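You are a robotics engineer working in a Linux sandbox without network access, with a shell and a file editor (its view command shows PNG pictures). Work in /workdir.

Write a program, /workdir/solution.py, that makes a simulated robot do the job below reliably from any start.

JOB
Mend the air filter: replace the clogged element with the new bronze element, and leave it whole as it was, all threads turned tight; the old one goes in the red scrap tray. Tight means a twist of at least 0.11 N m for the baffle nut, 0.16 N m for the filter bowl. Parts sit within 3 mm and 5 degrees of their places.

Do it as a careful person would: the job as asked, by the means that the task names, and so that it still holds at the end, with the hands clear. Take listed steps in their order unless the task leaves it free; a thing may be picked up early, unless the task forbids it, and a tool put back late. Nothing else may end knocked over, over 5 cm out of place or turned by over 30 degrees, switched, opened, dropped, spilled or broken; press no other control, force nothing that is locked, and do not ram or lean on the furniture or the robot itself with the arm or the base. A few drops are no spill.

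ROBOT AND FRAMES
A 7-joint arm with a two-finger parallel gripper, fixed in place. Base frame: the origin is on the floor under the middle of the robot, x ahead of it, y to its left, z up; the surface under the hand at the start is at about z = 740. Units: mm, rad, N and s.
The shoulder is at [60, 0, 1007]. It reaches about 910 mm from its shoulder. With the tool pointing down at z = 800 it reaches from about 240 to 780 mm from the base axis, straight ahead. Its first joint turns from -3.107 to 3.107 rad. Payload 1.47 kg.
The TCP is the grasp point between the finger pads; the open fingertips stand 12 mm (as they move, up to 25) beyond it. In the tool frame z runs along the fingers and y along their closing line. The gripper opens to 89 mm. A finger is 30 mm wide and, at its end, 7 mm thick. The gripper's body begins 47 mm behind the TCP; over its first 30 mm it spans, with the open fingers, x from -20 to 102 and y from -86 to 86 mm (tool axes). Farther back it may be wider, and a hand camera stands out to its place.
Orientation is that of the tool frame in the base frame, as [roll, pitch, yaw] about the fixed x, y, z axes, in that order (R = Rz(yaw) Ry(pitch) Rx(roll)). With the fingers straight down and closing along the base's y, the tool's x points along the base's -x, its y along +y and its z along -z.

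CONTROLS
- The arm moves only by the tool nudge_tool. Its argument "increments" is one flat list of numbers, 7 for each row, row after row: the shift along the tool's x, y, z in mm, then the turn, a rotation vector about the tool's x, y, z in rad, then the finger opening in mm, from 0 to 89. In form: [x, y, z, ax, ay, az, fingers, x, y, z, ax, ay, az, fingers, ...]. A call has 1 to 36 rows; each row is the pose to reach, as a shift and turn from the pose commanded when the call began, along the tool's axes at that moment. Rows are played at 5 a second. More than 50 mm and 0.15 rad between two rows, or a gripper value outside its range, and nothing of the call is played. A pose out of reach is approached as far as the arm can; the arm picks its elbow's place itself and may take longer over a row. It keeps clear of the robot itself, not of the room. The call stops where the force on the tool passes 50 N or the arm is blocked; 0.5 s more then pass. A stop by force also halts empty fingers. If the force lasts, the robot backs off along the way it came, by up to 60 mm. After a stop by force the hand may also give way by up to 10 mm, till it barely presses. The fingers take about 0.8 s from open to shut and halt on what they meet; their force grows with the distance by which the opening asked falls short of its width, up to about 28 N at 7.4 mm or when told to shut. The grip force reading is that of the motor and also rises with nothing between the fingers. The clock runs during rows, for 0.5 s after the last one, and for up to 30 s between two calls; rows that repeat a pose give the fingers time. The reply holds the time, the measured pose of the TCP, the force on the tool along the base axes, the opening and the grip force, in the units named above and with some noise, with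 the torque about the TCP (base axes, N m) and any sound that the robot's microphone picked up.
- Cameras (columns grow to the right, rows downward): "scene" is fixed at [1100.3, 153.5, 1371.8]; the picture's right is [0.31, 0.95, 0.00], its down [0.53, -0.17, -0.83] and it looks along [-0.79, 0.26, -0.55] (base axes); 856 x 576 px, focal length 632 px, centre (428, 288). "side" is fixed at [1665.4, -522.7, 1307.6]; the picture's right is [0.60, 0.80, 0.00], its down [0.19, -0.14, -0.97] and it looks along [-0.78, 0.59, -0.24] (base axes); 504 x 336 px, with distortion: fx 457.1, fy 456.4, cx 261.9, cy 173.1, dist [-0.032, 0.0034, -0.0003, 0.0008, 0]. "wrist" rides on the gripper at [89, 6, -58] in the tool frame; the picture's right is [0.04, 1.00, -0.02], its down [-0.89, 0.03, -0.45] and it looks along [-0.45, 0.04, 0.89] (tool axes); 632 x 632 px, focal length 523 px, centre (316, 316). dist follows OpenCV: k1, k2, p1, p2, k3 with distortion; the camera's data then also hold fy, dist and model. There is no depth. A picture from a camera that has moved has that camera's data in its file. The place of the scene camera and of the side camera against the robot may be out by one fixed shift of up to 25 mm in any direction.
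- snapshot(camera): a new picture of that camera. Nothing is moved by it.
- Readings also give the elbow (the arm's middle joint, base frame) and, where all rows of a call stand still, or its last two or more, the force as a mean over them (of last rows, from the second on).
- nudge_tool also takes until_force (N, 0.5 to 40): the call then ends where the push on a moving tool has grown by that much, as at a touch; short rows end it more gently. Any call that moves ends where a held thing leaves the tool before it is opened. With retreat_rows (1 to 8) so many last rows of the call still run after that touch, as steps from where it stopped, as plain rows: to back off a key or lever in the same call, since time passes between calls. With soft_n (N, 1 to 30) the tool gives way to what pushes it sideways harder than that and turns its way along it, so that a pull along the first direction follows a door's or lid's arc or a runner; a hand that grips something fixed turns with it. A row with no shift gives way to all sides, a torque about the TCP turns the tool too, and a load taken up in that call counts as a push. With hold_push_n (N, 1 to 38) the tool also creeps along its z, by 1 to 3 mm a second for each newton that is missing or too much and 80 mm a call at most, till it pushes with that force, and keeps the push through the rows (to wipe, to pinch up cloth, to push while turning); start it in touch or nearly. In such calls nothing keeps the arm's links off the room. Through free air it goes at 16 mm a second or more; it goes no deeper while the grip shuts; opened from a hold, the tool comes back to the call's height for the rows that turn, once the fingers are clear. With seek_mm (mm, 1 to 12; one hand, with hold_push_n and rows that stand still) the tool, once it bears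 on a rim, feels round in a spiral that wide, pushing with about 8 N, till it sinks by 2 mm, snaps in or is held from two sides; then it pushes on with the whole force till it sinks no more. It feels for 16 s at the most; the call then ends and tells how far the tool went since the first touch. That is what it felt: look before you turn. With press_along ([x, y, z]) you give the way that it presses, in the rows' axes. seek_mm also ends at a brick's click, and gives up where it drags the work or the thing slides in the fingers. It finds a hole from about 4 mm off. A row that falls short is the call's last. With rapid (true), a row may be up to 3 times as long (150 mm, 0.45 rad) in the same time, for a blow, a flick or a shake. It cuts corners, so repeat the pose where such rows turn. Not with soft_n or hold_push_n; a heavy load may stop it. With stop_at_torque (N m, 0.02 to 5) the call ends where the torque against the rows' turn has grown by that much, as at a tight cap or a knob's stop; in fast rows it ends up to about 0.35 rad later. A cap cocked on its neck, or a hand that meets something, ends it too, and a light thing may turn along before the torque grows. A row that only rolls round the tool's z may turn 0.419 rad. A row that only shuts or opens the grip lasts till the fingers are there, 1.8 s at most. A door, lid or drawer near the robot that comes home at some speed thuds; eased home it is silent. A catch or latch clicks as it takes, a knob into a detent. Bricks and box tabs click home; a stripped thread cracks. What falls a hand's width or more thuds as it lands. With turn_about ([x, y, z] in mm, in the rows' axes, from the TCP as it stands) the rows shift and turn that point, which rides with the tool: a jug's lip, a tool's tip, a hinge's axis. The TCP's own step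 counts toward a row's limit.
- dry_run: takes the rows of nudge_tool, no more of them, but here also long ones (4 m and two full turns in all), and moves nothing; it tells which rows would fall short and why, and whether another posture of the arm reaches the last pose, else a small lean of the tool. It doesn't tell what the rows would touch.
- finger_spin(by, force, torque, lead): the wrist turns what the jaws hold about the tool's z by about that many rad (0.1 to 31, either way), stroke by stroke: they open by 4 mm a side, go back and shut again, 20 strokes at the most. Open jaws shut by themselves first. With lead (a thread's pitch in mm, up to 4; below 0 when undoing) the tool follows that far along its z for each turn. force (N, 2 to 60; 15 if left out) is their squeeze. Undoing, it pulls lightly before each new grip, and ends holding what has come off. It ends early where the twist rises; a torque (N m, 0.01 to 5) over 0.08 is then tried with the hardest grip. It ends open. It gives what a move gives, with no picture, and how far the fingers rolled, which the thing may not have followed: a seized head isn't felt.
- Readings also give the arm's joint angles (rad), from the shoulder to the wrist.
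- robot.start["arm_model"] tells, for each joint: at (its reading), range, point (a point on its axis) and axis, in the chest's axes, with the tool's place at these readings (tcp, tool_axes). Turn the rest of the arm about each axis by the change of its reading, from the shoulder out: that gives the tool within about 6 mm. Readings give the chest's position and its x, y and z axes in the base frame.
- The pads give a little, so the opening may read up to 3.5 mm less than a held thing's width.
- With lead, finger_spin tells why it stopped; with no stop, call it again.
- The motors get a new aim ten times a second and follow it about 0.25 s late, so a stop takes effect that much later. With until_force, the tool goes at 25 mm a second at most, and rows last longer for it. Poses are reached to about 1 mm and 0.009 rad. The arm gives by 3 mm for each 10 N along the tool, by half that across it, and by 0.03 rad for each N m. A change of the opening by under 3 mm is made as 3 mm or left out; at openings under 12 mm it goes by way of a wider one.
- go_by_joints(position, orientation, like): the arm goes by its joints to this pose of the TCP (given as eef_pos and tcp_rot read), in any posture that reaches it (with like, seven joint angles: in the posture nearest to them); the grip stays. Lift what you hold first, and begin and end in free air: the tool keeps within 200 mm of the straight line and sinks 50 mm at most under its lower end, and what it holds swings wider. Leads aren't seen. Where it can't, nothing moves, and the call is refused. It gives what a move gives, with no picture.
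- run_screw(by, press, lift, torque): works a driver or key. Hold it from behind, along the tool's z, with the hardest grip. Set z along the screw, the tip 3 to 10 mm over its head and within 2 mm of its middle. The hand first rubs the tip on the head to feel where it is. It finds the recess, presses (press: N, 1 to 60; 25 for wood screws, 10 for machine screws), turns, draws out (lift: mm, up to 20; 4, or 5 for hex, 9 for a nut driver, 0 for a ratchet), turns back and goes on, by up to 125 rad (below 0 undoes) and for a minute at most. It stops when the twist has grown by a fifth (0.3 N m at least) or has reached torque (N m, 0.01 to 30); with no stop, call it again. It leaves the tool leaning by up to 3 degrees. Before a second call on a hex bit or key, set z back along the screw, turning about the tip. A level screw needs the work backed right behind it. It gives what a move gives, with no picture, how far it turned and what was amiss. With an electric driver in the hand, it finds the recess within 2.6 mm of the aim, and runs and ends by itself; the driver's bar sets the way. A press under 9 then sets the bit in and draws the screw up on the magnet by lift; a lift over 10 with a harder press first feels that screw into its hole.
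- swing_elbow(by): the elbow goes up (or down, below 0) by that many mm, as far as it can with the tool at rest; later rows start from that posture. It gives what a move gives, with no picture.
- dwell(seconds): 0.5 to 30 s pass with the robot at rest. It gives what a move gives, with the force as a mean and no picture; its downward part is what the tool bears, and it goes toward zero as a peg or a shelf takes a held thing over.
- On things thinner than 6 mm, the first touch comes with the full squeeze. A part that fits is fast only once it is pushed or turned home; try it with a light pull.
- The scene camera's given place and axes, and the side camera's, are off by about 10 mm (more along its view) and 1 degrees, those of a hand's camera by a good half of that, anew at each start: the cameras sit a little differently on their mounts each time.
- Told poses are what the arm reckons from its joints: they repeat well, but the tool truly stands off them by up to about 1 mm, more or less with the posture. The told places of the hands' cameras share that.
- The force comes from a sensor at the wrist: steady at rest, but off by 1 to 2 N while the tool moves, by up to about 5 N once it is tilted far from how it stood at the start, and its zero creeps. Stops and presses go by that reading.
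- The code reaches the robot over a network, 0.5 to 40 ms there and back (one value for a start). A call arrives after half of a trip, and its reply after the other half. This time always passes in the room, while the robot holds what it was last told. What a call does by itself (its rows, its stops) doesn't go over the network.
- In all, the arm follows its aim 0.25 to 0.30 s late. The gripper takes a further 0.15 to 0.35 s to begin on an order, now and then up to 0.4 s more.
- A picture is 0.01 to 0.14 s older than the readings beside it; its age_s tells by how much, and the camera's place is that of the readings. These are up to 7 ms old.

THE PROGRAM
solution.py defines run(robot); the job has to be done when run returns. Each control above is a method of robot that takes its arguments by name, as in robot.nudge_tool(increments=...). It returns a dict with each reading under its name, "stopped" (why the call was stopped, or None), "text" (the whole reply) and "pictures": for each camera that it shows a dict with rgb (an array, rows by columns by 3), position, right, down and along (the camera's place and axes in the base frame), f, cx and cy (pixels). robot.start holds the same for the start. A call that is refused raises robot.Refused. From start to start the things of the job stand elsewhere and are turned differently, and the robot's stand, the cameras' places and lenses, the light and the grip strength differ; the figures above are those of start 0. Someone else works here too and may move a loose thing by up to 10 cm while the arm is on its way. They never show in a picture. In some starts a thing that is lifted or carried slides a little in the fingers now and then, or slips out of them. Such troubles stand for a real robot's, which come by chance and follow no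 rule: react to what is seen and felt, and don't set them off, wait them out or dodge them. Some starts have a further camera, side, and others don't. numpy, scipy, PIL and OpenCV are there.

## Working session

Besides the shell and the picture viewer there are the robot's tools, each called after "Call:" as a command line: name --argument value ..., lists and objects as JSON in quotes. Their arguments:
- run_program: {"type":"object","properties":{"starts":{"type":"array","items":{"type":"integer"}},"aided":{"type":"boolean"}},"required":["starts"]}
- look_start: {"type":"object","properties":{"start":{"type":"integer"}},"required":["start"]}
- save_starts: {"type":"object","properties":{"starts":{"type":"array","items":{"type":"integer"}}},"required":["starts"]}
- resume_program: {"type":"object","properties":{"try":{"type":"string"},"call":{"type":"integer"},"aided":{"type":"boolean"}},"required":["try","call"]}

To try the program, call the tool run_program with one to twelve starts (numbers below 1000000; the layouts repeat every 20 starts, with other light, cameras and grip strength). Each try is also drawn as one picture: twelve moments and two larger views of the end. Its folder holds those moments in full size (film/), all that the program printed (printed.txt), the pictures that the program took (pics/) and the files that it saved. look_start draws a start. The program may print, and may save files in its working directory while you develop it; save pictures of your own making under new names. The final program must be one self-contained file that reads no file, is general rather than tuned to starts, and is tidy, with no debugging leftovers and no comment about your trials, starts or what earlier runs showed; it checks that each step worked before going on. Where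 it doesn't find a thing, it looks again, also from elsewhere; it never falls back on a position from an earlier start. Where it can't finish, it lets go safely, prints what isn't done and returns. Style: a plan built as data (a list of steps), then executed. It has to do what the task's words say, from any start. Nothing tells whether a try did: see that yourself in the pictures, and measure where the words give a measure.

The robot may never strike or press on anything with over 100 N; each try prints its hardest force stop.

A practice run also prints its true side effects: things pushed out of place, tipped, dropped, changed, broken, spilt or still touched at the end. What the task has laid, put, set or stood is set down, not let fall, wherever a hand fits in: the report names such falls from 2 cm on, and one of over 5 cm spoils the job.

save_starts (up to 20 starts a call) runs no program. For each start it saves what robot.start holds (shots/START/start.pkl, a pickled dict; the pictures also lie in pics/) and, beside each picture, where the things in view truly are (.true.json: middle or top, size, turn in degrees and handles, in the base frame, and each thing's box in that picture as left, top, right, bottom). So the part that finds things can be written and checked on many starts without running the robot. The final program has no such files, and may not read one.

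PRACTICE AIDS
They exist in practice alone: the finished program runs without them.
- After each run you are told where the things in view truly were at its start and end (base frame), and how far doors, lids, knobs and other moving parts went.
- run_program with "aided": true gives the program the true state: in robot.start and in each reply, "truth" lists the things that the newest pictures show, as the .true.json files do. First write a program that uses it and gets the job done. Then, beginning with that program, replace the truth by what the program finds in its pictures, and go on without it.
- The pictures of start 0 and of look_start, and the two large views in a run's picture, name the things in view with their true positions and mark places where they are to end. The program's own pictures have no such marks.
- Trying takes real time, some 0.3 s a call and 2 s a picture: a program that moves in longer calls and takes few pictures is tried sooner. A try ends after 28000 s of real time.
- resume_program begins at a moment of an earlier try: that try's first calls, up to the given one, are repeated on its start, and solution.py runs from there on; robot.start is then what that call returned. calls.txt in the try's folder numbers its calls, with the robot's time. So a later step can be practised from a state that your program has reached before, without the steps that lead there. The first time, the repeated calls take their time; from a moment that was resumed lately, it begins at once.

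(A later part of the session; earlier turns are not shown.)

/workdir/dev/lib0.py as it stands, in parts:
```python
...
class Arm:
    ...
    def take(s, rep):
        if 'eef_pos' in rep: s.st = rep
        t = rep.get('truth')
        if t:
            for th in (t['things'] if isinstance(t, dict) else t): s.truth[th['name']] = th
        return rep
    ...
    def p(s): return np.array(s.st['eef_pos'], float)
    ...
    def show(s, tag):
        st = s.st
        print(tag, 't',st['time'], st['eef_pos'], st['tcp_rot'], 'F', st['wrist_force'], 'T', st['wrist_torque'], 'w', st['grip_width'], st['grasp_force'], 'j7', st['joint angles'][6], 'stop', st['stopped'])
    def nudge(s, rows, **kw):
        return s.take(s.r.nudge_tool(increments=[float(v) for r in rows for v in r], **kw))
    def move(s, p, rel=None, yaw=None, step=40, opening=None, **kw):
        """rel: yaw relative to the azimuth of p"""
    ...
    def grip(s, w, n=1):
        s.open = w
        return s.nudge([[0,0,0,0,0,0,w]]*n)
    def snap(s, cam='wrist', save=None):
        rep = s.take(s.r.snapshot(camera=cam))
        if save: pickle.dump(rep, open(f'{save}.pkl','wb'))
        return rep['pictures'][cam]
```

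```bash
cd /workdir; cat > dev/mont.py <<'EOF'
import sys,cv2,numpy as np
out=sys.argv[1]; n=int(sys.argv[2]); w=int(sys.argv[3]); fs=sys.argv[4:]
ims=[]
for f in fs:
    im=cv2.imread(f); s=w/max(im.shape[:2]); im=cv2.resize(im,None,fx=s,fy=s,interpolation=cv2.INTER_AREA if s<1 else cv2.INTER_CUBIC)
    ims.append((f,im))
h=max(i.shape[0] for _,i in ims)
T=[]
for f,im in ims:
    c=np.zeros((h,w,3),np.uint8); c[:im.shape[0],:im.shape[1]]=im[:h,:w]
    cv2.putText(c,'/'.join(f.split('/')[-3:]).replace('/pics','').replace('.png',''),(3,12),0,0.4,(0,255,255),1); T.append(c)
while len(T)%n: T.append(np.zeros_like(T[0]))
cv2.imwrite(out,np.vstack([np.hstack(T[i:i+n]) for i in range(0,len(T),n)]))
EOF
ls runs/003_start0/pics/*wrist.png; python3 dev/mont.py tmp/a.png 3 560 runs/002_start0/pics/0{04,08}_wrist.png $(ls runs/003_start0/pics/*wrist.png | tail -4)
```

```text
runs/003_start0/pics/034_wrist.png
runs/003_start0/pics/042_wrist.png
runs/003_start0/pics/047_wrist.png
runs/003_start0/pics/049_wrist.png
```

View /workdir/tmp/a.png

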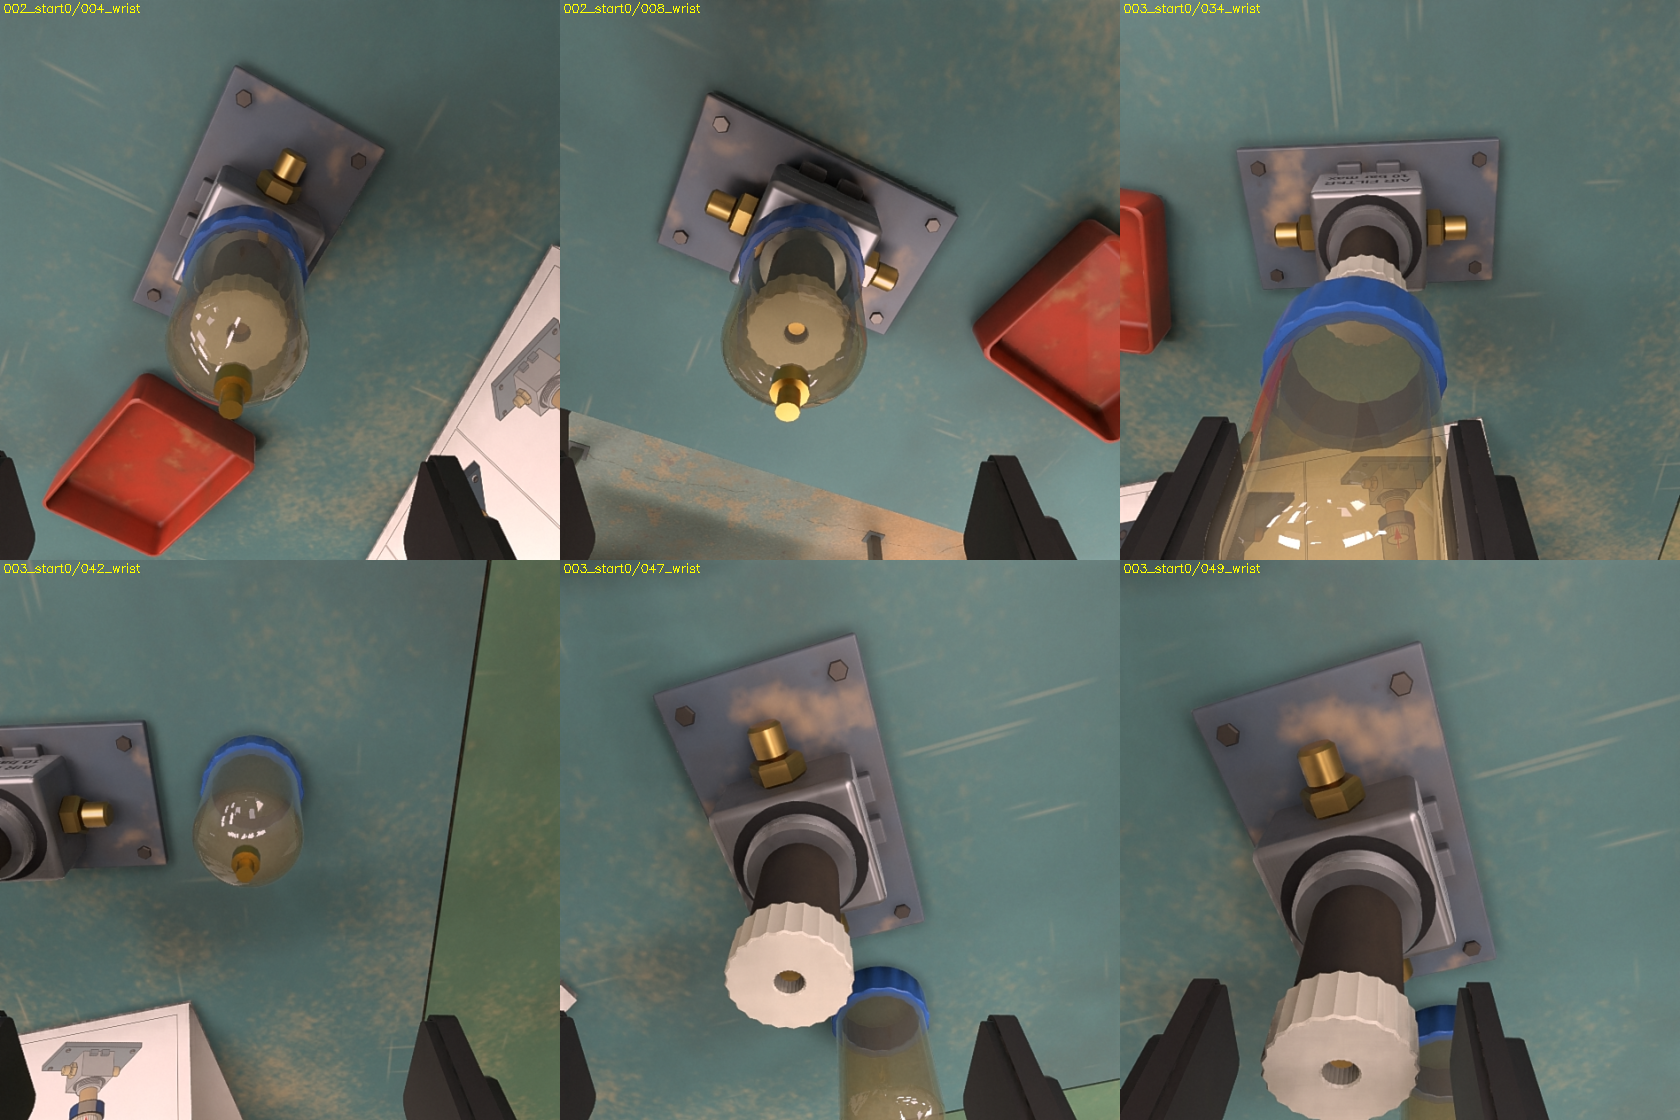

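```bash
cd /workdir; tail -3 runs/003_start0/calls.txt; cat >> dev/lib0.py <<'EOF'
def extra(rep):
    return ' | '.join(l for l in rep['text'].split('\n') if not l.startswith(('time','eef','tcp','wrist_','joint','elbow','chest','grip_w','grasp_f')))
def tr(a,*names):
    for n in names:
        t=a.truth.get(n); print('   TRUE',n,t and (t['centre'],t['yaw'],t['tilt']))
EOF
cat > dev/e3.py <<'EOF'
def run(robot):
    a = Arm(robot); a.open=55
    T=740; x,y=323,412
    a.move([x,y,T+200]); a.move([230,530,T+200],rel=-1.0); 
    for w in (89,55,35,28,0):
        a.move([230,530,T+35],opening=w); a.grip(w,2)
        rep=a.move([230,530,T+5],step=1,until_force=3); a.show(f'touch {w}')
    a.move([230,530,T+200],opening=55)
    a.move([x,y,T+200],rel=-1.5); a.move([x,y,T+101+24]); a.move([x,y,T+101+24]); a.show('at nut')
    for i in range(6):
        rep=a.take(robot.finger_spin(by=-6.283, force=25, lead=-1.0)); a.show('spin'); print(extra(rep))
        a.snap('wrist'); tr(a,'baffle nut')
        if rep['grasp_force']>5: break
    a.open=0
    a.move([x,y,a.p[2]+40],step=10); a.show('lifted'); a.snap('wrist'); a.snap('scene'); tr(a,'baffle nut')
    a.move([230,530,a.p[2]]); 
    a.move([230,530,T+35]); a.show('low')
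    rep=a.move([230,530,T+10],step=2,until_force=3); a.show('touch')
    a.grip(55,3); a.move([230,530,T+70]); a.snap(); a.snap('scene'); tr(a,'baffle nut')
    a.move([230,530,T+150]);a.move([x,y,T+150],rel=-1.5); a.snap(); 
    a.move([x,y,T+100],opening=50); a.show('el'); a.grip(0,1); a.show('el'); a.snap()
    for dz in (2,4,8,60):
        a.move([x,y,T+100+dz],step=4); a.show('lift')
    a.snap(); tr(a,'clogged element')
    a.move([520,391,T+160]); a.move([520,391,T+60]); a.move([520,391,T+30],step=2,until_force=3); a.show('touch')
    a.grip(45,3); a.move([520,391,T+160]); a.snap(); tr(a,'clogged element')
    a.move([x,y,T+160],opening=89); a.snap(); a.move([x,y,T+160],rel=1.5); a.snap()
EOF
cat dev/lib0.py dev/e3.py > solution.py
```

```text
38 117.0 s snapshot
39 118.3 s nudge_tool
40 118.3 s snapshot
```

Call:
resume_program --try "003_start0" --call 40 --aided true

```text
start 0: the program ran to its end; ended at 392 s after 64 calls; force stops 0; side effects: none; picture: runs/004_start0/film.png
truly, at the start (base frame, mm): bronze element middle [691.0, 326.0, 761.0], turned -160.0 degrees; baffle nut middle [323.0, 412.0, 848.0], turned -100.0 degrees; filter bowl middle [323.0, 412.0, 843.0], turned -110.0 degrees; clogged element middle [323.0, 412.0, 819.0], turned -11.0 degrees; red scrap tray top [520.0, 391.0, 744.0], turned 157.0 degrees
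truly, at the end (base frame, mm): bronze element middle [691.0, 326.0, 761.0], turned -160.0 degrees; baffle nut middle [229.0, 531.0, 747.0], turned 178.0 degrees; filter bowl middle [171.0, 359.0, 767.0], turned -16.0 degrees; clogged element middle [520.0, 390.0, 765.0], turned -11.0 degrees; red scrap tray top [520.0, 391.0, 744.0], turned 157.0 degrees; scrap tray middle [520.0, 391.0, 755.0], turned 157.0 degrees; filter leaflet middle [491.0, 687.0, 873.0], turned 1.0 degrees
 force: [0.37, 0.17, -0.43] | fingers rolled: -6.283 | strokes: 4
   TRUE baffle nut ([323.0, 412.0, 853.0], -103.0, 0)
spin t 331.4 [323.5, 411.5, 873.5] [3.133, 0.002, 2.66] F [0.2, 0.2, -0.3] T [-0.03, 0.03, 0.01] w 51.5 0.1 j7 -1.459 stop None
mean force: [0.26, 0.18, -0.28] | fingers rolled: -6.283 | strokes: 4
   TRUE baffle nut ([323.0, 412.0, 854.0], -102.0, 0)
spin t 351.5 [322.2, 411.8, 879.5] [-3.135, 0.016, -1.871] F [0.5, 0.4, -0.3] T [-0.05, 0.08, 0.01] w 34.1 27.7 j7 -3.012 stop it has come off its thread and is still held
fingers rolled: -4.887 | strokes: 3 | stopped: it has come off its thread and is still held
   TRUE baffle nut ([323.0, 413.0, 860.0], 178.0, 1)
lifted t 353.1 [323.0, 412.5, 919.5] [-3.14, -0.004, -1.869] F [0.0, 0.3, -0.4] T [-0.03, -0.01, 0.01] w 34.1 27.8 j7 -2.962 stop None
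   TRUE baffle nut ([323.0, 413.0, 900.0], 178.0, 0)
low t 355.9 [229.4, 529.8, 774.9] [-3.14, 0.004, -1.868] F [0.3, 0.1, -0.5] T [-0.02, 0.05, 0.01] w 34.1 27.8 j7 -2.608 stop None
touch t 357.8 [229.3, 530.5, 766.3] [-3.14, 0.0, -1.868] F [0.1, -0.1, 0.5] T [-0.02, 0.03, 0.01] w 34.1 27.7 j7 -2.602 stop stopped in row 7: the force on the tool changed by as much as was asked; the commanded pose now lies on the row's line, as far along as the tool got
   TRUE baffle nut ([229.0, 531.0, 747.0], 178.0, 0)
el t 370.5 [322.9, 411.7, 840.8] [3.138, -0.003, -0.502] F [0.5, 0.0, -0.5] T [0.0, 0.07, 0.01] w 50.4 0.0 j7 1.618 stop None
el t 372.4 [322.8, 411.5, 840.6] [3.138, -0.003, -0.502] F [0.3, 0.1, -0.2] T [-0.01, 0.04, 0.02] w 29.9 27.8 j7 1.618 stop None
lift t 373.2 [322.9, 412.2, 841.3] [3.136, -0.003, -0.502] F [0.4, 0.4, -1.3] T [-0.05, 0.05, 0.01] w 29.9 28.1 j7 1.618 stop None
lift t 373.9 [324.0, 412.1, 844.0] [-3.136, -0.002, -0.502] F [0.5, 0.3, -1.1] T [-0.03, 0.08, 0.01] w 29.9 27.7 j7 1.609 stop None
lift t 374.9 [322.8, 411.3, 848.4] [-3.138, 0.005, -0.503] F [0.4, 0.0, -1.2] T [0.0, 0.06, 0.01] w 29.9 28.2 j7 1.595 stop None
lift t 378.1 [322.6, 412.7, 900.0] [3.136, 0.005, -0.503] F [0.4, 0.1, -1.3] T [0.0, 0.06, 0.01] w 29.9 27.7 j7 1.562 stop None
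   TRUE clogged element ([322.0, 413.0, 878.0], -11.0, 1)
touch t 383.0 [519.7, 390.0, 786.4] [3.141, 0.001, -0.497] F [0.5, 0.5, -0.2] T [-0.03, 0.02, 0.02] w 29.9 27.5 j7 1.349 stop stopped in row 8: the force on the tool changed by as much as was asked; the commanded pose now lies on the row's line, as far along as the tool got
   TRUE clogged element ([520.0, 390.0, 765.0], -11.0, 0)
```

```bash
cd /workdir; head -24 runs/004_start0/printed.txt | cut -c1-190; ls runs/004_start0/pics/*wrist.png | tail -8; python3 dev/mont.py tmp/a.png 3 520 $(ls runs/004_start0/pics/*wrist.png | tail -8) $(ls runs/004_start0/pics/*scene.png | tail -1)
```

```text
touch 89 t 130.9 [229.8, 530.0, 752.2] [-3.142, -0.003, 0.265] F [0.3, 0.0, 0.5] T [-0.01, 0.04, 0.0] w 88.9 0.2 j7 1.461 stop stopped in row 26: the force on the tool changed by as much as 
touch 55 t 137.0 [230.8, 530.1, 762.0] [3.14, -0.002, 0.263] F [0.4, -0.3, 0.5] T [0.02, 0.05, 0.01] w 54.9 0.0 j7 1.445 stop stopped in row 17: the force on the tool changed by as much as w
touch 35 t 142.3 [229.9, 529.6, 764.4] [3.14, -0.002, 0.263] F [0.1, -0.2, 0.4] T [-0.03, 0.02, 0.02] w 34.8 0.0 j7 1.442 stop stopped in row 13: the force on the tool changed by as much as 
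touch 28 t 147.8 [230.0, 529.8, 764.9] [-3.14, 0.005, 0.264] F [0.1, -0.1, 0.6] T [-0.02, 0.0, 0.0] w 27.6 1.1 j7 1.431 stop stopped in row 14: the force on the tool changed by as much as wa
touch 0 t 153.6 [229.8, 529.8, 764.2] [3.141, -0.002, 0.263] F [0.2, -0.3, 0.3] T [0.02, 0.04, 0.01] w 0.0 23.0 j7 1.436 stop stopped in row 15: the force on the tool changed by as much as w
at nut t 158.8 [322.4, 412.1, 865.3] [3.138, 0.003, -0.503] F [0.1, 0.2, -0.2] T [-0.02, 0.01, 0.01] w 55.1 0.0 j7 1.707 stop None
spin t 185.0 [322.7, 412.2, 866.7] [-3.14, 0.005, 2.635] F [0.1, 0.2, -0.5] T [-0.01, 0.02, 0.0] w 51.5 0.1 j7 -1.201 stop None
mean force: [0.18, 0.23, -0.5] | fingers rolled: -6.283 | strokes: 3
   TRUE baffle nut ([323.0, 412.0, 849.0], -101.0, 0)
spin t 220.8 [323.0, 412.1, 868.6] [3.138, 0.005, 2.643] F [0.0, 0.1, -0.1] T [-0.01, -0.01, 0.01] w 51.5 0.1 j7 -1.318 stop None
mean force: [0.0, 0.22, -0.14] | fingers rolled: -6.283 | strokes: 4
   TRUE baffle nut ([323.0, 412.0, 850.0], -103.0, 0)
spin t 257.2 [322.6, 412.0, 870.2] [3.129, 0.009, 2.648] F [0.3, -0.2, -0.3] T [0.03, 0.04, 0.01] w 51.5 0.1 j7 -1.389 stop None
mean force: [0.29, -0.12, -0.35] | fingers rolled: -6.283 | strokes: 4
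   TRUE baffle nut ([323.0, 412.0, 852.0], -103.0, 0)
spin t 294.5 [322.5, 411.9, 871.9] [3.13, 0.007, 2.656] F [0.3, 0.1, -0.5] T [0.0, 0.04, 0.01] w 51.5 0.0 j7 -1.426 stop None
mean force: [0.37, 0.17, -0.43] | fingers rolled: -6.283 | strokes: 4
   TRUE baffle nut ([323.0, 412.0, 853.0], -103.0, 0)
spin t 331.4 [323.5, 411.5, 873.5] [3.133, 0.002, 2.66] F [0.2, 0.2, -0.3] T [-0.03, 0.03, 0.01] w 51.5 0.1 j7 -1.459 stop None
mean force: [0.26, 0.18, -0.28] | fingers rolled: -6.283 | strokes: 4
   TRUE baffle nut ([323.0, 412.0, 854.0], -102.0, 0)
spin t 351.5 [322.2, 411.8, 879.5] [-3.135, 0.016, -1.871] F [0.5, 0.4, -0.3] T [-0.05, 0.08, 0.01] w 34.1 27.7 j7 -3.012 stop it has come off its thread and is still held
fingers rolled: -4.887 | strokes: 3 | stopped: it has come off its thread and is still held
   TRUE baffle nut ([323.0, 413.0, 860.0], 178.0, 1)
runs/004_start0/pics/098_wrist.png
runs/004_start0/pics/105_wrist.png
runs/004_start0/pics/109_wrist.png
runs/004_start0/pics/112_wrist.png
runs/004_start0/pics/117_wrist.png
runs/004_start0/pics/124_wrist.png
runs/004_start0/pics/126_wrist.png
runs/004_start0/pics/128_wrist.png
```

View /workdir/tmp/a.png

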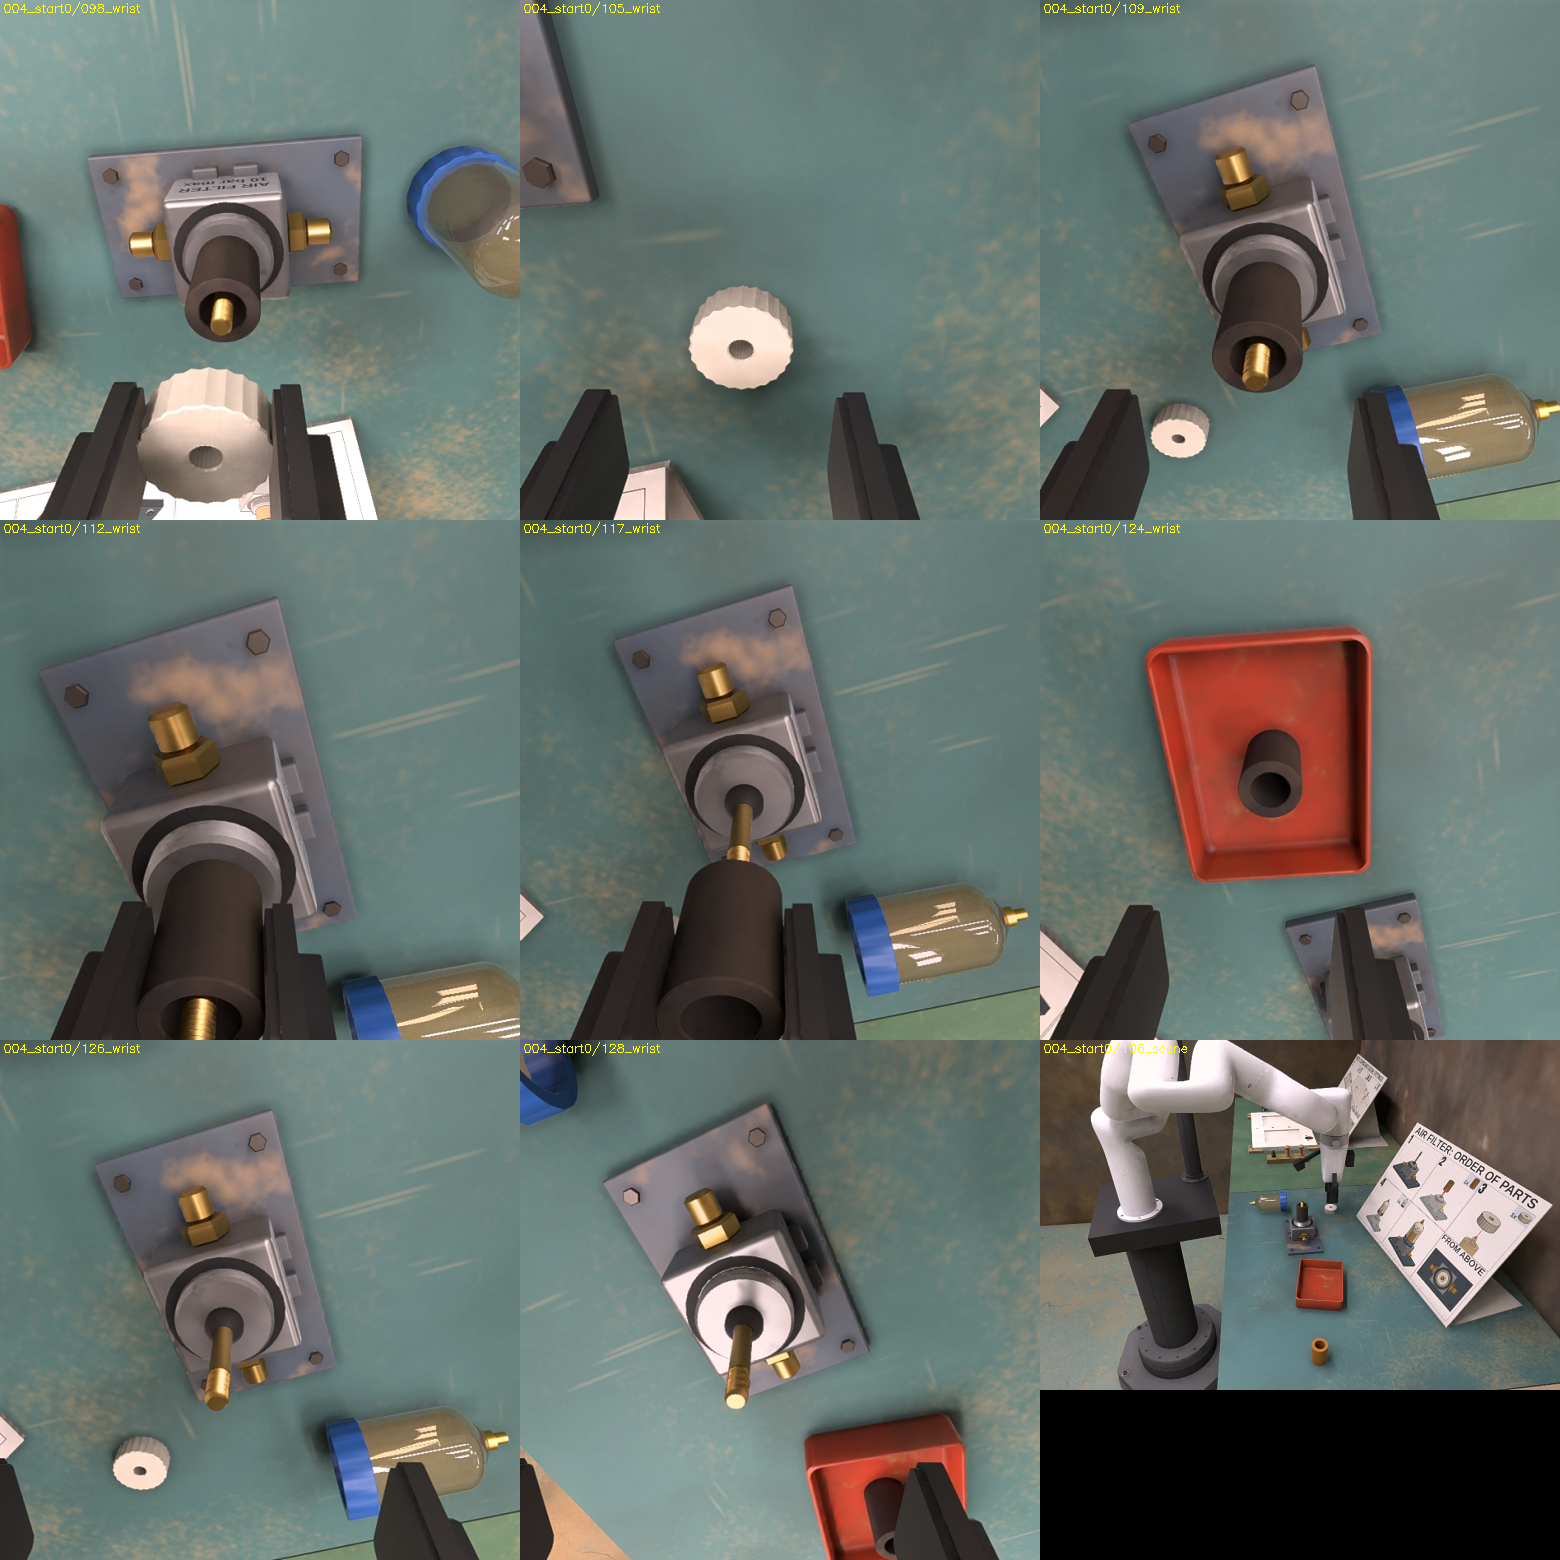

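```bash
cd /workdir; cat > dev/e4.py <<'EOF'
def run(robot):
    a = Arm(robot); a.open=55
    T=740; x,y=323,412; N=(400,270)
    a.move([x,y,T+101+25]); a.show('at nut')
    for i in range(3):
        rep=a.take(robot.finger_spin(by=-31, force=25, lead=-1.25)); a.show('spin'); print(extra(rep))
        a.snap('wrist'); tr(a,'baffle nut')
        if rep['grasp_force']>5: break
    a.open=0
    a.move([x,y,a.p[2]+20],step=10); a.show('lifted'); a.snap('wrist'); tr(a,'baffle nut')
    a.move([*N,a.p[2]],rel=0); 
    a.move([*N,T+35]); a.show('low')
    rep=a.move([*N,T+10],step=2,until_force=3); a.show('touch')
    a.grip(55,3); a.move([*N,T+150]); a.snap();  tr(a,'baffle nut')
    a.move([x,y,T+150],rel=0); 
    a.move([x,y,T+100],opening=50); a.grip(0,1); a.show('el')
    a.move([x,y,T+160],step=8)
    a.move([520,391,T+160]); a.move([520,391,T+60]); a.move([520,391,T+30],step=2,until_force=3); a.show('touch')
    a.grip(55,3); a.move([520,391,T+160]); a.snap(); tr(a,'clogged element')
    B=a.truth['bronze element']['centre'][:2]
    a.move([*B,T+160],rel=0); a.move([*B,T+44]); a.show('B'); a.grip(0); a.show('B')
    a.move([*B,T+170]); a.move([x,y,T+170],rel=0); a.move([x,y,T+160]); a.snap()
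    a.move([x,y,T+90],step=3,until_force=4); a.show('seat'); a.grip(50); a.move([x,y,T+150]); a.snap(); tr(a,'bronze element')
    n=a.truth['baffle nut']['centre'][:2]
    a.move([*n,T+150],rel=0,opening=55); a.move([*n,T+26]); a.grip(0); a.show('nut')
    a.move([*n,T+150]); a.move([x,y,T+150],rel=0);a.move([x,y,T+142]); a.snap(); tr(a,'baffle nut')
    a.move([x,y,T+125],step=1,until_force=3); a.show('on stud'); a.snap(); tr(a,'baffle nut')
    for i in range(4):
        rep=a.take(robot.finger_spin(by=31, force=25, lead=1.25, torque=0.16)); a.show('spin'); print(extra(rep))
        a.snap('wrist'); tr(a,'baffle nut')
        if rep['stopped']: break
    a.open=55; a.move([x,y,T+200],opening=75)
    b=a.truth['filter bowl']['centre'][:2]
    a.move([*b,T+200],rel=0,opening=75); a.move([*b,T+69]); a.grip(0); a.show('bowl')
    a.move([*b,T+200]); a.move([x,y,T+200],rel=0); a.snap(); tr(a,'filter bowl')
    a.move([x,y,T+140],step=5,until_force=4); a.show('mid')
    a.move([x,y,T+110],step=1,until_force=4); a.show('on boss'); a.snap(); tr(a,'filter bowl')
    for i in range(4):
        rep=a.take(robot.finger_spin(by=31, force=25, lead=2.0, torque=0.22)); a.show('spin'); print(extra(rep))
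        a.snap('wrist'); tr(a,'filter bowl')
        if rep['stopped']: break
    a.open=75; a.move([x,y,T+250],opening=75)
EOF
cat dev/lib0.py dev/e4.py > solution.py
```

```text
(no output)
```

Call:
resume_program --try "003_start0" --call 40 --aided true

```text
start 0: the program ran to its end; ended at 600 s after 64 calls; force stops 0; side effects: none; picture: runs/005_start0/film.png
truly, at the start (base frame, mm): bronze element middle [691.0, 326.0, 761.0], turned -160.0 degrees; baffle nut middle [323.0, 412.0, 848.0], turned -100.0 degrees; filter bowl middle [323.0, 412.0, 843.0], turned -110.0 degrees; clogged element middle [323.0, 412.0, 819.0], turned -11.0 degrees; red scrap tray top [520.0, 391.0, 744.0], turned 157.0 degrees
truly, at the end (base frame, mm): bronze element middle [323.0, 412.0, 819.0], turned -122.0 degrees; baffle nut middle [323.0, 412.0, 847.0], turned 154.0 degrees; filter bowl middle [323.0, 412.0, 841.0], turned 166.0 degrees; clogged element middle [520.0, 390.0, 765.0], turned -14.0 degrees; red scrap tray top [520.0, 391.0, 744.0], turned 157.0 degrees; scrap tray middle [520.0, 391.0, 755.0], turned 157.0 degrees; filter leaflet middle [491.0, 687.0, 873.0], turned 1.0 degrees
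d pose now lies on the row's line, as far along as the tool got
   TRUE bronze element ([323.0, 412.0, 819.0], -122.0, 0)
nut t 328.0 [399.4, 269.7, 765.7] [-3.141, 0.0, 0.673] F [0.4, 0.3, -0.3] T [-0.05, 0.05, 0.01] w 34.1 27.5 j7 0.419 stop None
   TRUE baffle nut ([322.0, 412.0, 864.0], 162.0, 0)
on stud t 334.9 [323.0, 412.6, 873.2] [3.141, 0.004, 0.998] F [0.6, 0.5, 0.2] T [0.0, 0.03, 0.02] w 34.1 28.5 j7 0.328 stop stopped in row 13: the force on the tool changed by as much as was asked; the commanded pose now lies on the row's line, as far along as the tool got
   TRUE baffle nut ([323.0, 412.0, 854.0], 162.0, 0)
spin t 403.2 [323.2, 412.1, 869.3] [3.131, -0.009, -1.625] F [0.4, 0.1, -0.4] T [-0.01, 0.07, 0.02] w 51.5 0.0 j7 2.681 stop None
mean force: [0.47, 0.11, -0.37] | fingers rolled: 18.326 | strokes: 7
   TRUE baffle nut ([323.0, 412.0, 851.0], -168.0, 0)
spin t 471.3 [323.3, 412.7, 867.3] [3.138, -0.007, -1.629] F [0.4, 0.3, -0.6] T [-0.03, 0.06, 0.01] w 51.5 0.1 j7 2.676 stop None
mean force: [0.33, 0.28, -0.66] | fingers rolled: 15.708 | strokes: 6
   TRUE baffle nut ([323.0, 412.0, 848.0], 12.0, 0)
spin t 507.9 [323.6, 412.2, 867.6] [-3.122, 0.012, 1.911] F [0.4, 0.0, -0.5] T [0.0, 0.06, 0.01] w 51.5 0.1 j7 -0.785 stop the twist at the wrist rose to the torque asked for
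mean force: [0.34, 0.14, -0.54] | fingers rolled: 3.595 | strokes: 4 | stopped: the twist at the wrist rose to the torque asked for
   TRUE baffle nut ([323.0, 412.0, 847.0], 154.0, 0)
bowl t 514.5 [193.0, 432.9, 808.9] [3.138, 0.0, 1.276] F [0.3, 0.3, -0.4] T [-0.03, 0.05, 0.01] w 51.2 27.9 j7 0.194 stop None
   TRUE filter bowl ([323.0, 412.0, 923.0], -20.0, 1)
mid t 520.4 [322.5, 411.9, 880.1] [3.14, -0.002, 1.004] F [0.4, 0.1, -0.7] T [-0.01, 0.06, 0.01] w 51.2 27.4 j7 0.108 stop None
on boss t 524.8 [322.8, 412.4, 862.4] [3.138, -0.002, 1.002] F [2.1, 2.3, -1.3] T [-0.07, 0.03, -0.01] w 50.7 27.2 j7 0.131 stop stopped in row 19: the force on the tool changed by as much as was asked; the commanded pose now lies on the row's line, as far along as the tool got
   TRUE filter bowl ([323.0, 412.0, 846.0], -19.0, 0)
spin t 598.2 [322.8, 412.2, 859.2] [3.14, -0.001, 2.124] F [0.8, 0.2, -0.5] T [-0.02, 0.12, 0.02] w 64.0 0.0 j7 -0.979 stop the twist at the wrist rose to the torque asked for
mean force: [0.72, 0.34, -0.54] | fingers rolled: 15.621 | strokes: 8 | stopped: the twist at the wrist rose to the torque asked for
   TRUE filter bowl ([323.0, 412.0, 841.0], 166.0, 0)
```

```bash
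cd /workdir; head -22 runs/005_start0/printed.txt | cut -c1-200
```

```text
at nut t 119.1 [322.7, 412.1, 866.1] [3.142, 0.002, -0.499] F [0.3, 0.2, -0.1] T [-0.02, 0.04, 0.01] w 54.9 0.1 j7 1.712 stop None
spin t 189.1 [322.7, 412.0, 870.1] [-3.129, -0.01, -1.892] F [0.2, 0.0, -0.2] T [0.0, 0.03, 0.01] w 51.5 0.0 j7 -2.873 stop None
mean force: [0.16, 0.0, -0.2] | fingers rolled: -17.453 | strokes: 6
   TRUE baffle nut ([323.0, 412.0, 851.0], 177.0, 0)
spin t 253.4 [322.9, 412.7, 873.1] [-3.133, 0.005, -1.875] F [0.2, 0.0, -0.1] T [0.0, 0.03, 0.01] w 51.5 0.1 j7 -3.028 stop None
mean force: [0.24, -0.05, -0.12] | fingers rolled: -12.566 | strokes: 5
   TRUE baffle nut ([323.0, 412.0, 854.0], 178.0, 0)
spin t 272.1 [322.9, 410.9, 879.4] [-3.133, 0.009, -1.874] F [0.1, 0.0, -0.1] T [0.0, 0.01, 0.01] w 34.1 27.4 j7 -3.012 stop it has come off its thread and is still held
fingers rolled: -3.142 | strokes: 2 | stopped: it has come off its thread and is still held
   TRUE baffle nut ([323.0, 412.0, 860.0], -2.0, 1)
lifted t 273.3 [322.5, 412.4, 899.4] [-3.14, 0.0, -1.874] F [0.2, -0.1, -0.5] T [0.02, 0.02, 0.0] w 34.1 27.9 j7 -2.976 stop None
   TRUE baffle nut ([323.0, 413.0, 880.0], -2.0, 1)
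low t 280.6 [400.0, 269.9, 774.4] [3.138, 0.0, 0.672] F [0.4, 0.1, -0.2] T [-0.01, 0.05, 0.02] w 34.1 27.7 j7 0.386 stop None
touch t 282.4 [400.2, 269.8, 766.6] [3.138, 0.0, 0.672] F [0.1, 0.1, 0.3] T [0.0, 0.07, 0.0] w 34.1 28.0 j7 0.407 stop stopped in row 7: the force on the tool changed by as much as was asked; the comm
   TRUE baffle nut ([400.0, 269.0, 747.0], 144.0, 0)
el t 290.2 [322.3, 412.7, 840.1] [3.138, -0.004, 1.005] F [0.6, -0.2, 0.0] T [0.0, 0.09, 0.02] w 28.3 27.9 j7 0.36 stop None
touch t 299.3 [520.6, 391.5, 786.1] [-3.141, -0.002, 1.004] F [0.1, 0.1, 0.1] T [-0.02, 0.0, 0.01] w 28.3 27.8 j7 0.106 stop stopped in row 10: the force on the tool changed by as much as was asked; t
   TRUE clogged element ([520.0, 390.0, 765.0], -14.0, 0)
B t 306.9 [692.6, 326.9, 787.4] [3.141, 0.0, 0.478] F [0.1, 0.1, -0.2] T [-0.02, 0.02, 0.01] w 55.1 0.1 j7 0.168 stop None
B t 309.7 [692.1, 327.1, 787.5] [3.14, -0.002, 0.478] F [1.0, -0.3, 1.5] T [0.01, 0.01, 0.01] w 29.6 27.9 j7 0.171 stop None
seat t 320.1 [323.8, 413.1, 845.1] [-3.138, -0.002, 1.0] F [1.1, 3.2, -2.1] T [0.11, -0.03, 0.0] w 28.9 27.5 j7 0.354 stop stopped in row 21: the force on the tool changed by as much as was asked; the
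   TRUE bronze element ([323.0, 412.0, 819.0], -122.0, 0)
```

```bash
cd /workdir; grep -n finger runs/005_start0/calls.txt; cat > dev/e5.py <<'EOF'
def run(robot):
    a = Arm(robot); a.open=0
    a.grip(0,3); a.show('grip'); 
    def step(d):
        rep=a.nudge([[0,0,0,0,0,d,0]]+[[0,0,0,0,0,d,0]]*2)
        tz=np.mean([rep['wrist_torque'][2]]+[a.take(robot.dwell(seconds=0.5))['wrist_torque'][2] for _ in range(2)])
        print('%.3f %.3f'%(a.yaw,tz), rep['stopped'] or '', extra(rep)[35:])
    for i in range(8): step(-0.06)
    print('fwd')
    for i in range(22): step(0.06)
    print('back')
    for i in range(5): step(-0.06)
    a.snap(); tr(a,'baffle nut','filter bowl')
EOF
cat dev/lib0.py dev/e5.py > solution.py
```

```text
20:20 49.5 s finger_spin
22:22 88.8 s finger_spin
24:24 97.0 s finger_spin
42:42 189.1 s finger_spin
44:44 253.4 s finger_spin
46:46 272.1 s finger_spin
86:86 403.2 s finger_spin
88:88 471.3 s finger_spin
90:90 507.9 s finger_spin
102:102 598.2 s finger_spin
```

Call:
resume_program --try "005_start0" --call 90 --aided true

```text
start 0: the program ran to its end; ended at 622 s after 107 calls; force stops 0; side effects: af baffle is still touched; picture: runs/006_start0/film.png
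truly, at the start (base frame, mm): bronze element middle [691.0, 326.0, 761.0], turned -160.0 degrees; baffle nut middle [323.0, 412.0, 848.0], turned -100.0 degrees; filter bowl middle [323.0, 412.0, 843.0], turned -110.0 degrees; clogged element middle [323.0, 412.0, 819.0], turned -11.0 degrees; red scrap tray top [520.0, 391.0, 744.0], turned 157.0 degrees
truly, at the end (base frame, mm): bronze element middle [323.0, 412.0, 819.0], turned -122.0 degrees; baffle nut middle [323.0, 412.0, 847.0], turned 151.0 degrees; filter bowl middle [192.0, 432.0, 793.0], turned -4.0 degrees; clogged element middle [520.0, 390.0, 765.0], turned -14.0 degrees; red scrap tray top [520.0, 391.0, 744.0], turned 157.0 degrees; scrap tray middle [520.0, 391.0, 755.0], turned 157.0 degrees; filter leaflet middle [491.0, 687.0, 873.0], turned 1.0 degrees
grip t 509.7 [323.4, 412.1, 867.3] [-3.124, 0.012, 1.911] F [0.1, -0.8, 0.1] T [0.05, 0.11, 0.02] w 34.3 27.6 j7 -0.784 stop None
1.972 -0.123  
2.035 -0.080  
2.091 0.017  
2.154 -0.013  
2.217 -0.003  
2.273 0.010  
2.332 -0.003  
2.396 0.000  
fwd
2.335 0.010  
2.273 0.007  
2.213 -0.007  
2.152 0.017  
2.091 0.020  
2.037 0.020  
1.979 0.123  
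1.923 0.200  
1.862 0.233  
1.806 0.367  
1.744 0.287  
1.679 0.260  
1.621 0.200  
1.557 0.177  
1.494 0.060  
1.436 0.083  
1.370 -0.037  
1.313 0.120  
1.261 0.470  
1.199 0.250  
1.141 0.153  
1.077 0.217  
back
1.135 -0.030  
1.199 0.137  
1.260 -0.060  
1.311 -0.193  
1.367 -0.293  
   TRUE baffle nut ([323.0, 412.0, 847.0], 151.0, 0)
   TRUE filter bowl ([192.0, 432.0, 793.0], -4.0, 0)
```

Call:
resume_program --try "005_start0" --call 102 --aided true

```text
start 0: the program ran to its end; ended at 711 s after 107 calls; force stops 0; side effects: af bowl is still touched; picture: runs/007_start0/film.png
truly, at the start (base frame, mm): bronze element middle [691.0, 326.0, 761.0], turned -160.0 degrees; baffle nut middle [323.0, 412.0, 848.0], turned -100.0 degrees; filter bowl middle [323.0, 412.0, 843.0], turned -110.0 degrees; clogged element middle [323.0, 412.0, 819.0], turned -11.0 degrees; red scrap tray top [520.0, 391.0, 744.0], turned 157.0 degrees
truly, at the end (base frame, mm): bronze element middle [323.0, 412.0, 819.0], turned -122.0 degrees; baffle nut middle [323.0, 412.0, 847.0], turned 154.0 degrees; filter bowl middle [323.0, 412.0, 841.0], turned 175.0 degrees; clogged element middle [520.0, 390.0, 765.0], turned -14.0 degrees; red scrap tray top [520.0, 391.0, 744.0], turned 157.0 degrees; scrap tray middle [520.0, 391.0, 755.0], turned 157.0 degrees; filter leaflet middle [491.0, 687.0, 873.0], turned 1.0 degrees
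grip t 600.0 [323.0, 412.1, 859.1] [3.14, -0.002, 2.124] F [0.8, 0.3, -0.5] T [-0.03, 0.12, 0.02] w 50.7 27.4 j7 -0.979 stop None
2.171 -0.243  
2.235 -0.183  
2.297 -0.130  
2.360 -0.090  
2.419 -0.047  
2.478 -0.007  
2.538 -0.010  
2.601 -0.007  
fwd
2.541 -0.017  
2.487 0.053  
2.426 0.080  
2.366 0.113  
2.305 0.153  
2.248 0.200  
2.188 0.230  
2.127 0.283  
2.070 0.287  
2.009 0.287  
1.969 0.890  
1.906 0.757  
1.843 0.717  
1.779 0.533  
1.718 0.537  
1.651 0.380  
1.590 0.277  
1.527 0.157  
1.477 0.473  
1.431 0.883  
1.365 0.743  
1.304 0.623  
back
1.330 -0.277  
1.391 -0.277  
1.452 -0.223  
1.515 -0.187  
1.576 -0.150  
   TRUE baffle nut ([323.0, 412.0, 847.0], 154.0, 0)
   TRUE filter bowl ([323.0, 412.0, 841.0], 175.0, 0)
```

```bash
cd /workdir
python3 -c "
import pickle,json,cv2
import numpy as np
ims=[]
for i in range(20):
    s=pickle.load(open(f'shots/{i}/start.pkl','rb')); p=s['pictures']['scene']
    th={t['name']:t for t in json.load(open(f'shots/{i}/pics/000_scene.true.json'))['things']}
    T=th['bronze element']['foot_top_z'][0]; F=np.array(th['filter bowl']['centre'][:2])
    g=np.arange(-200,200)*3.
    X,Y=np.meshgrid(F[0]+g,F[1]-g); P=np.stack([X,Y,X*0+T],-1)-p['position']
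    z=P@p['along']; u=p['cx']+p['f']*(P@p['right'])/z; v=p['cy']+p['f']*(P@p['down'])/z
    im=cv2.remap(p['rgb'],u.astype('f4'),v.astype('f4'),1)[:,:,::-1].copy()
    q=lambda xy:(int(200+(xy[0]-F[0])/3),int(200-(xy[1]-F[1])/3))
    cv2.circle(im,q((60,0)),4,(0,255,255),-1)
    for r in (300,700): cv2.circle(im,q((60,0)),int(r/3),(0,255,255),1)
    for n in ('bronze element','filter bowl'): cv2.circle(im,q(th[n]['centre']),3,(255,0,255),-1)
    cv2.putText(im,str(i),(5,20),0,0.7,(0,255,255),2)
    ims.append(im)
cv2.imwrite('tmp/a.png',np.vstack([np.hstack(ims[r*5:r*5+5]) for r in range(4)]))
"
```

```text
(no output)
```

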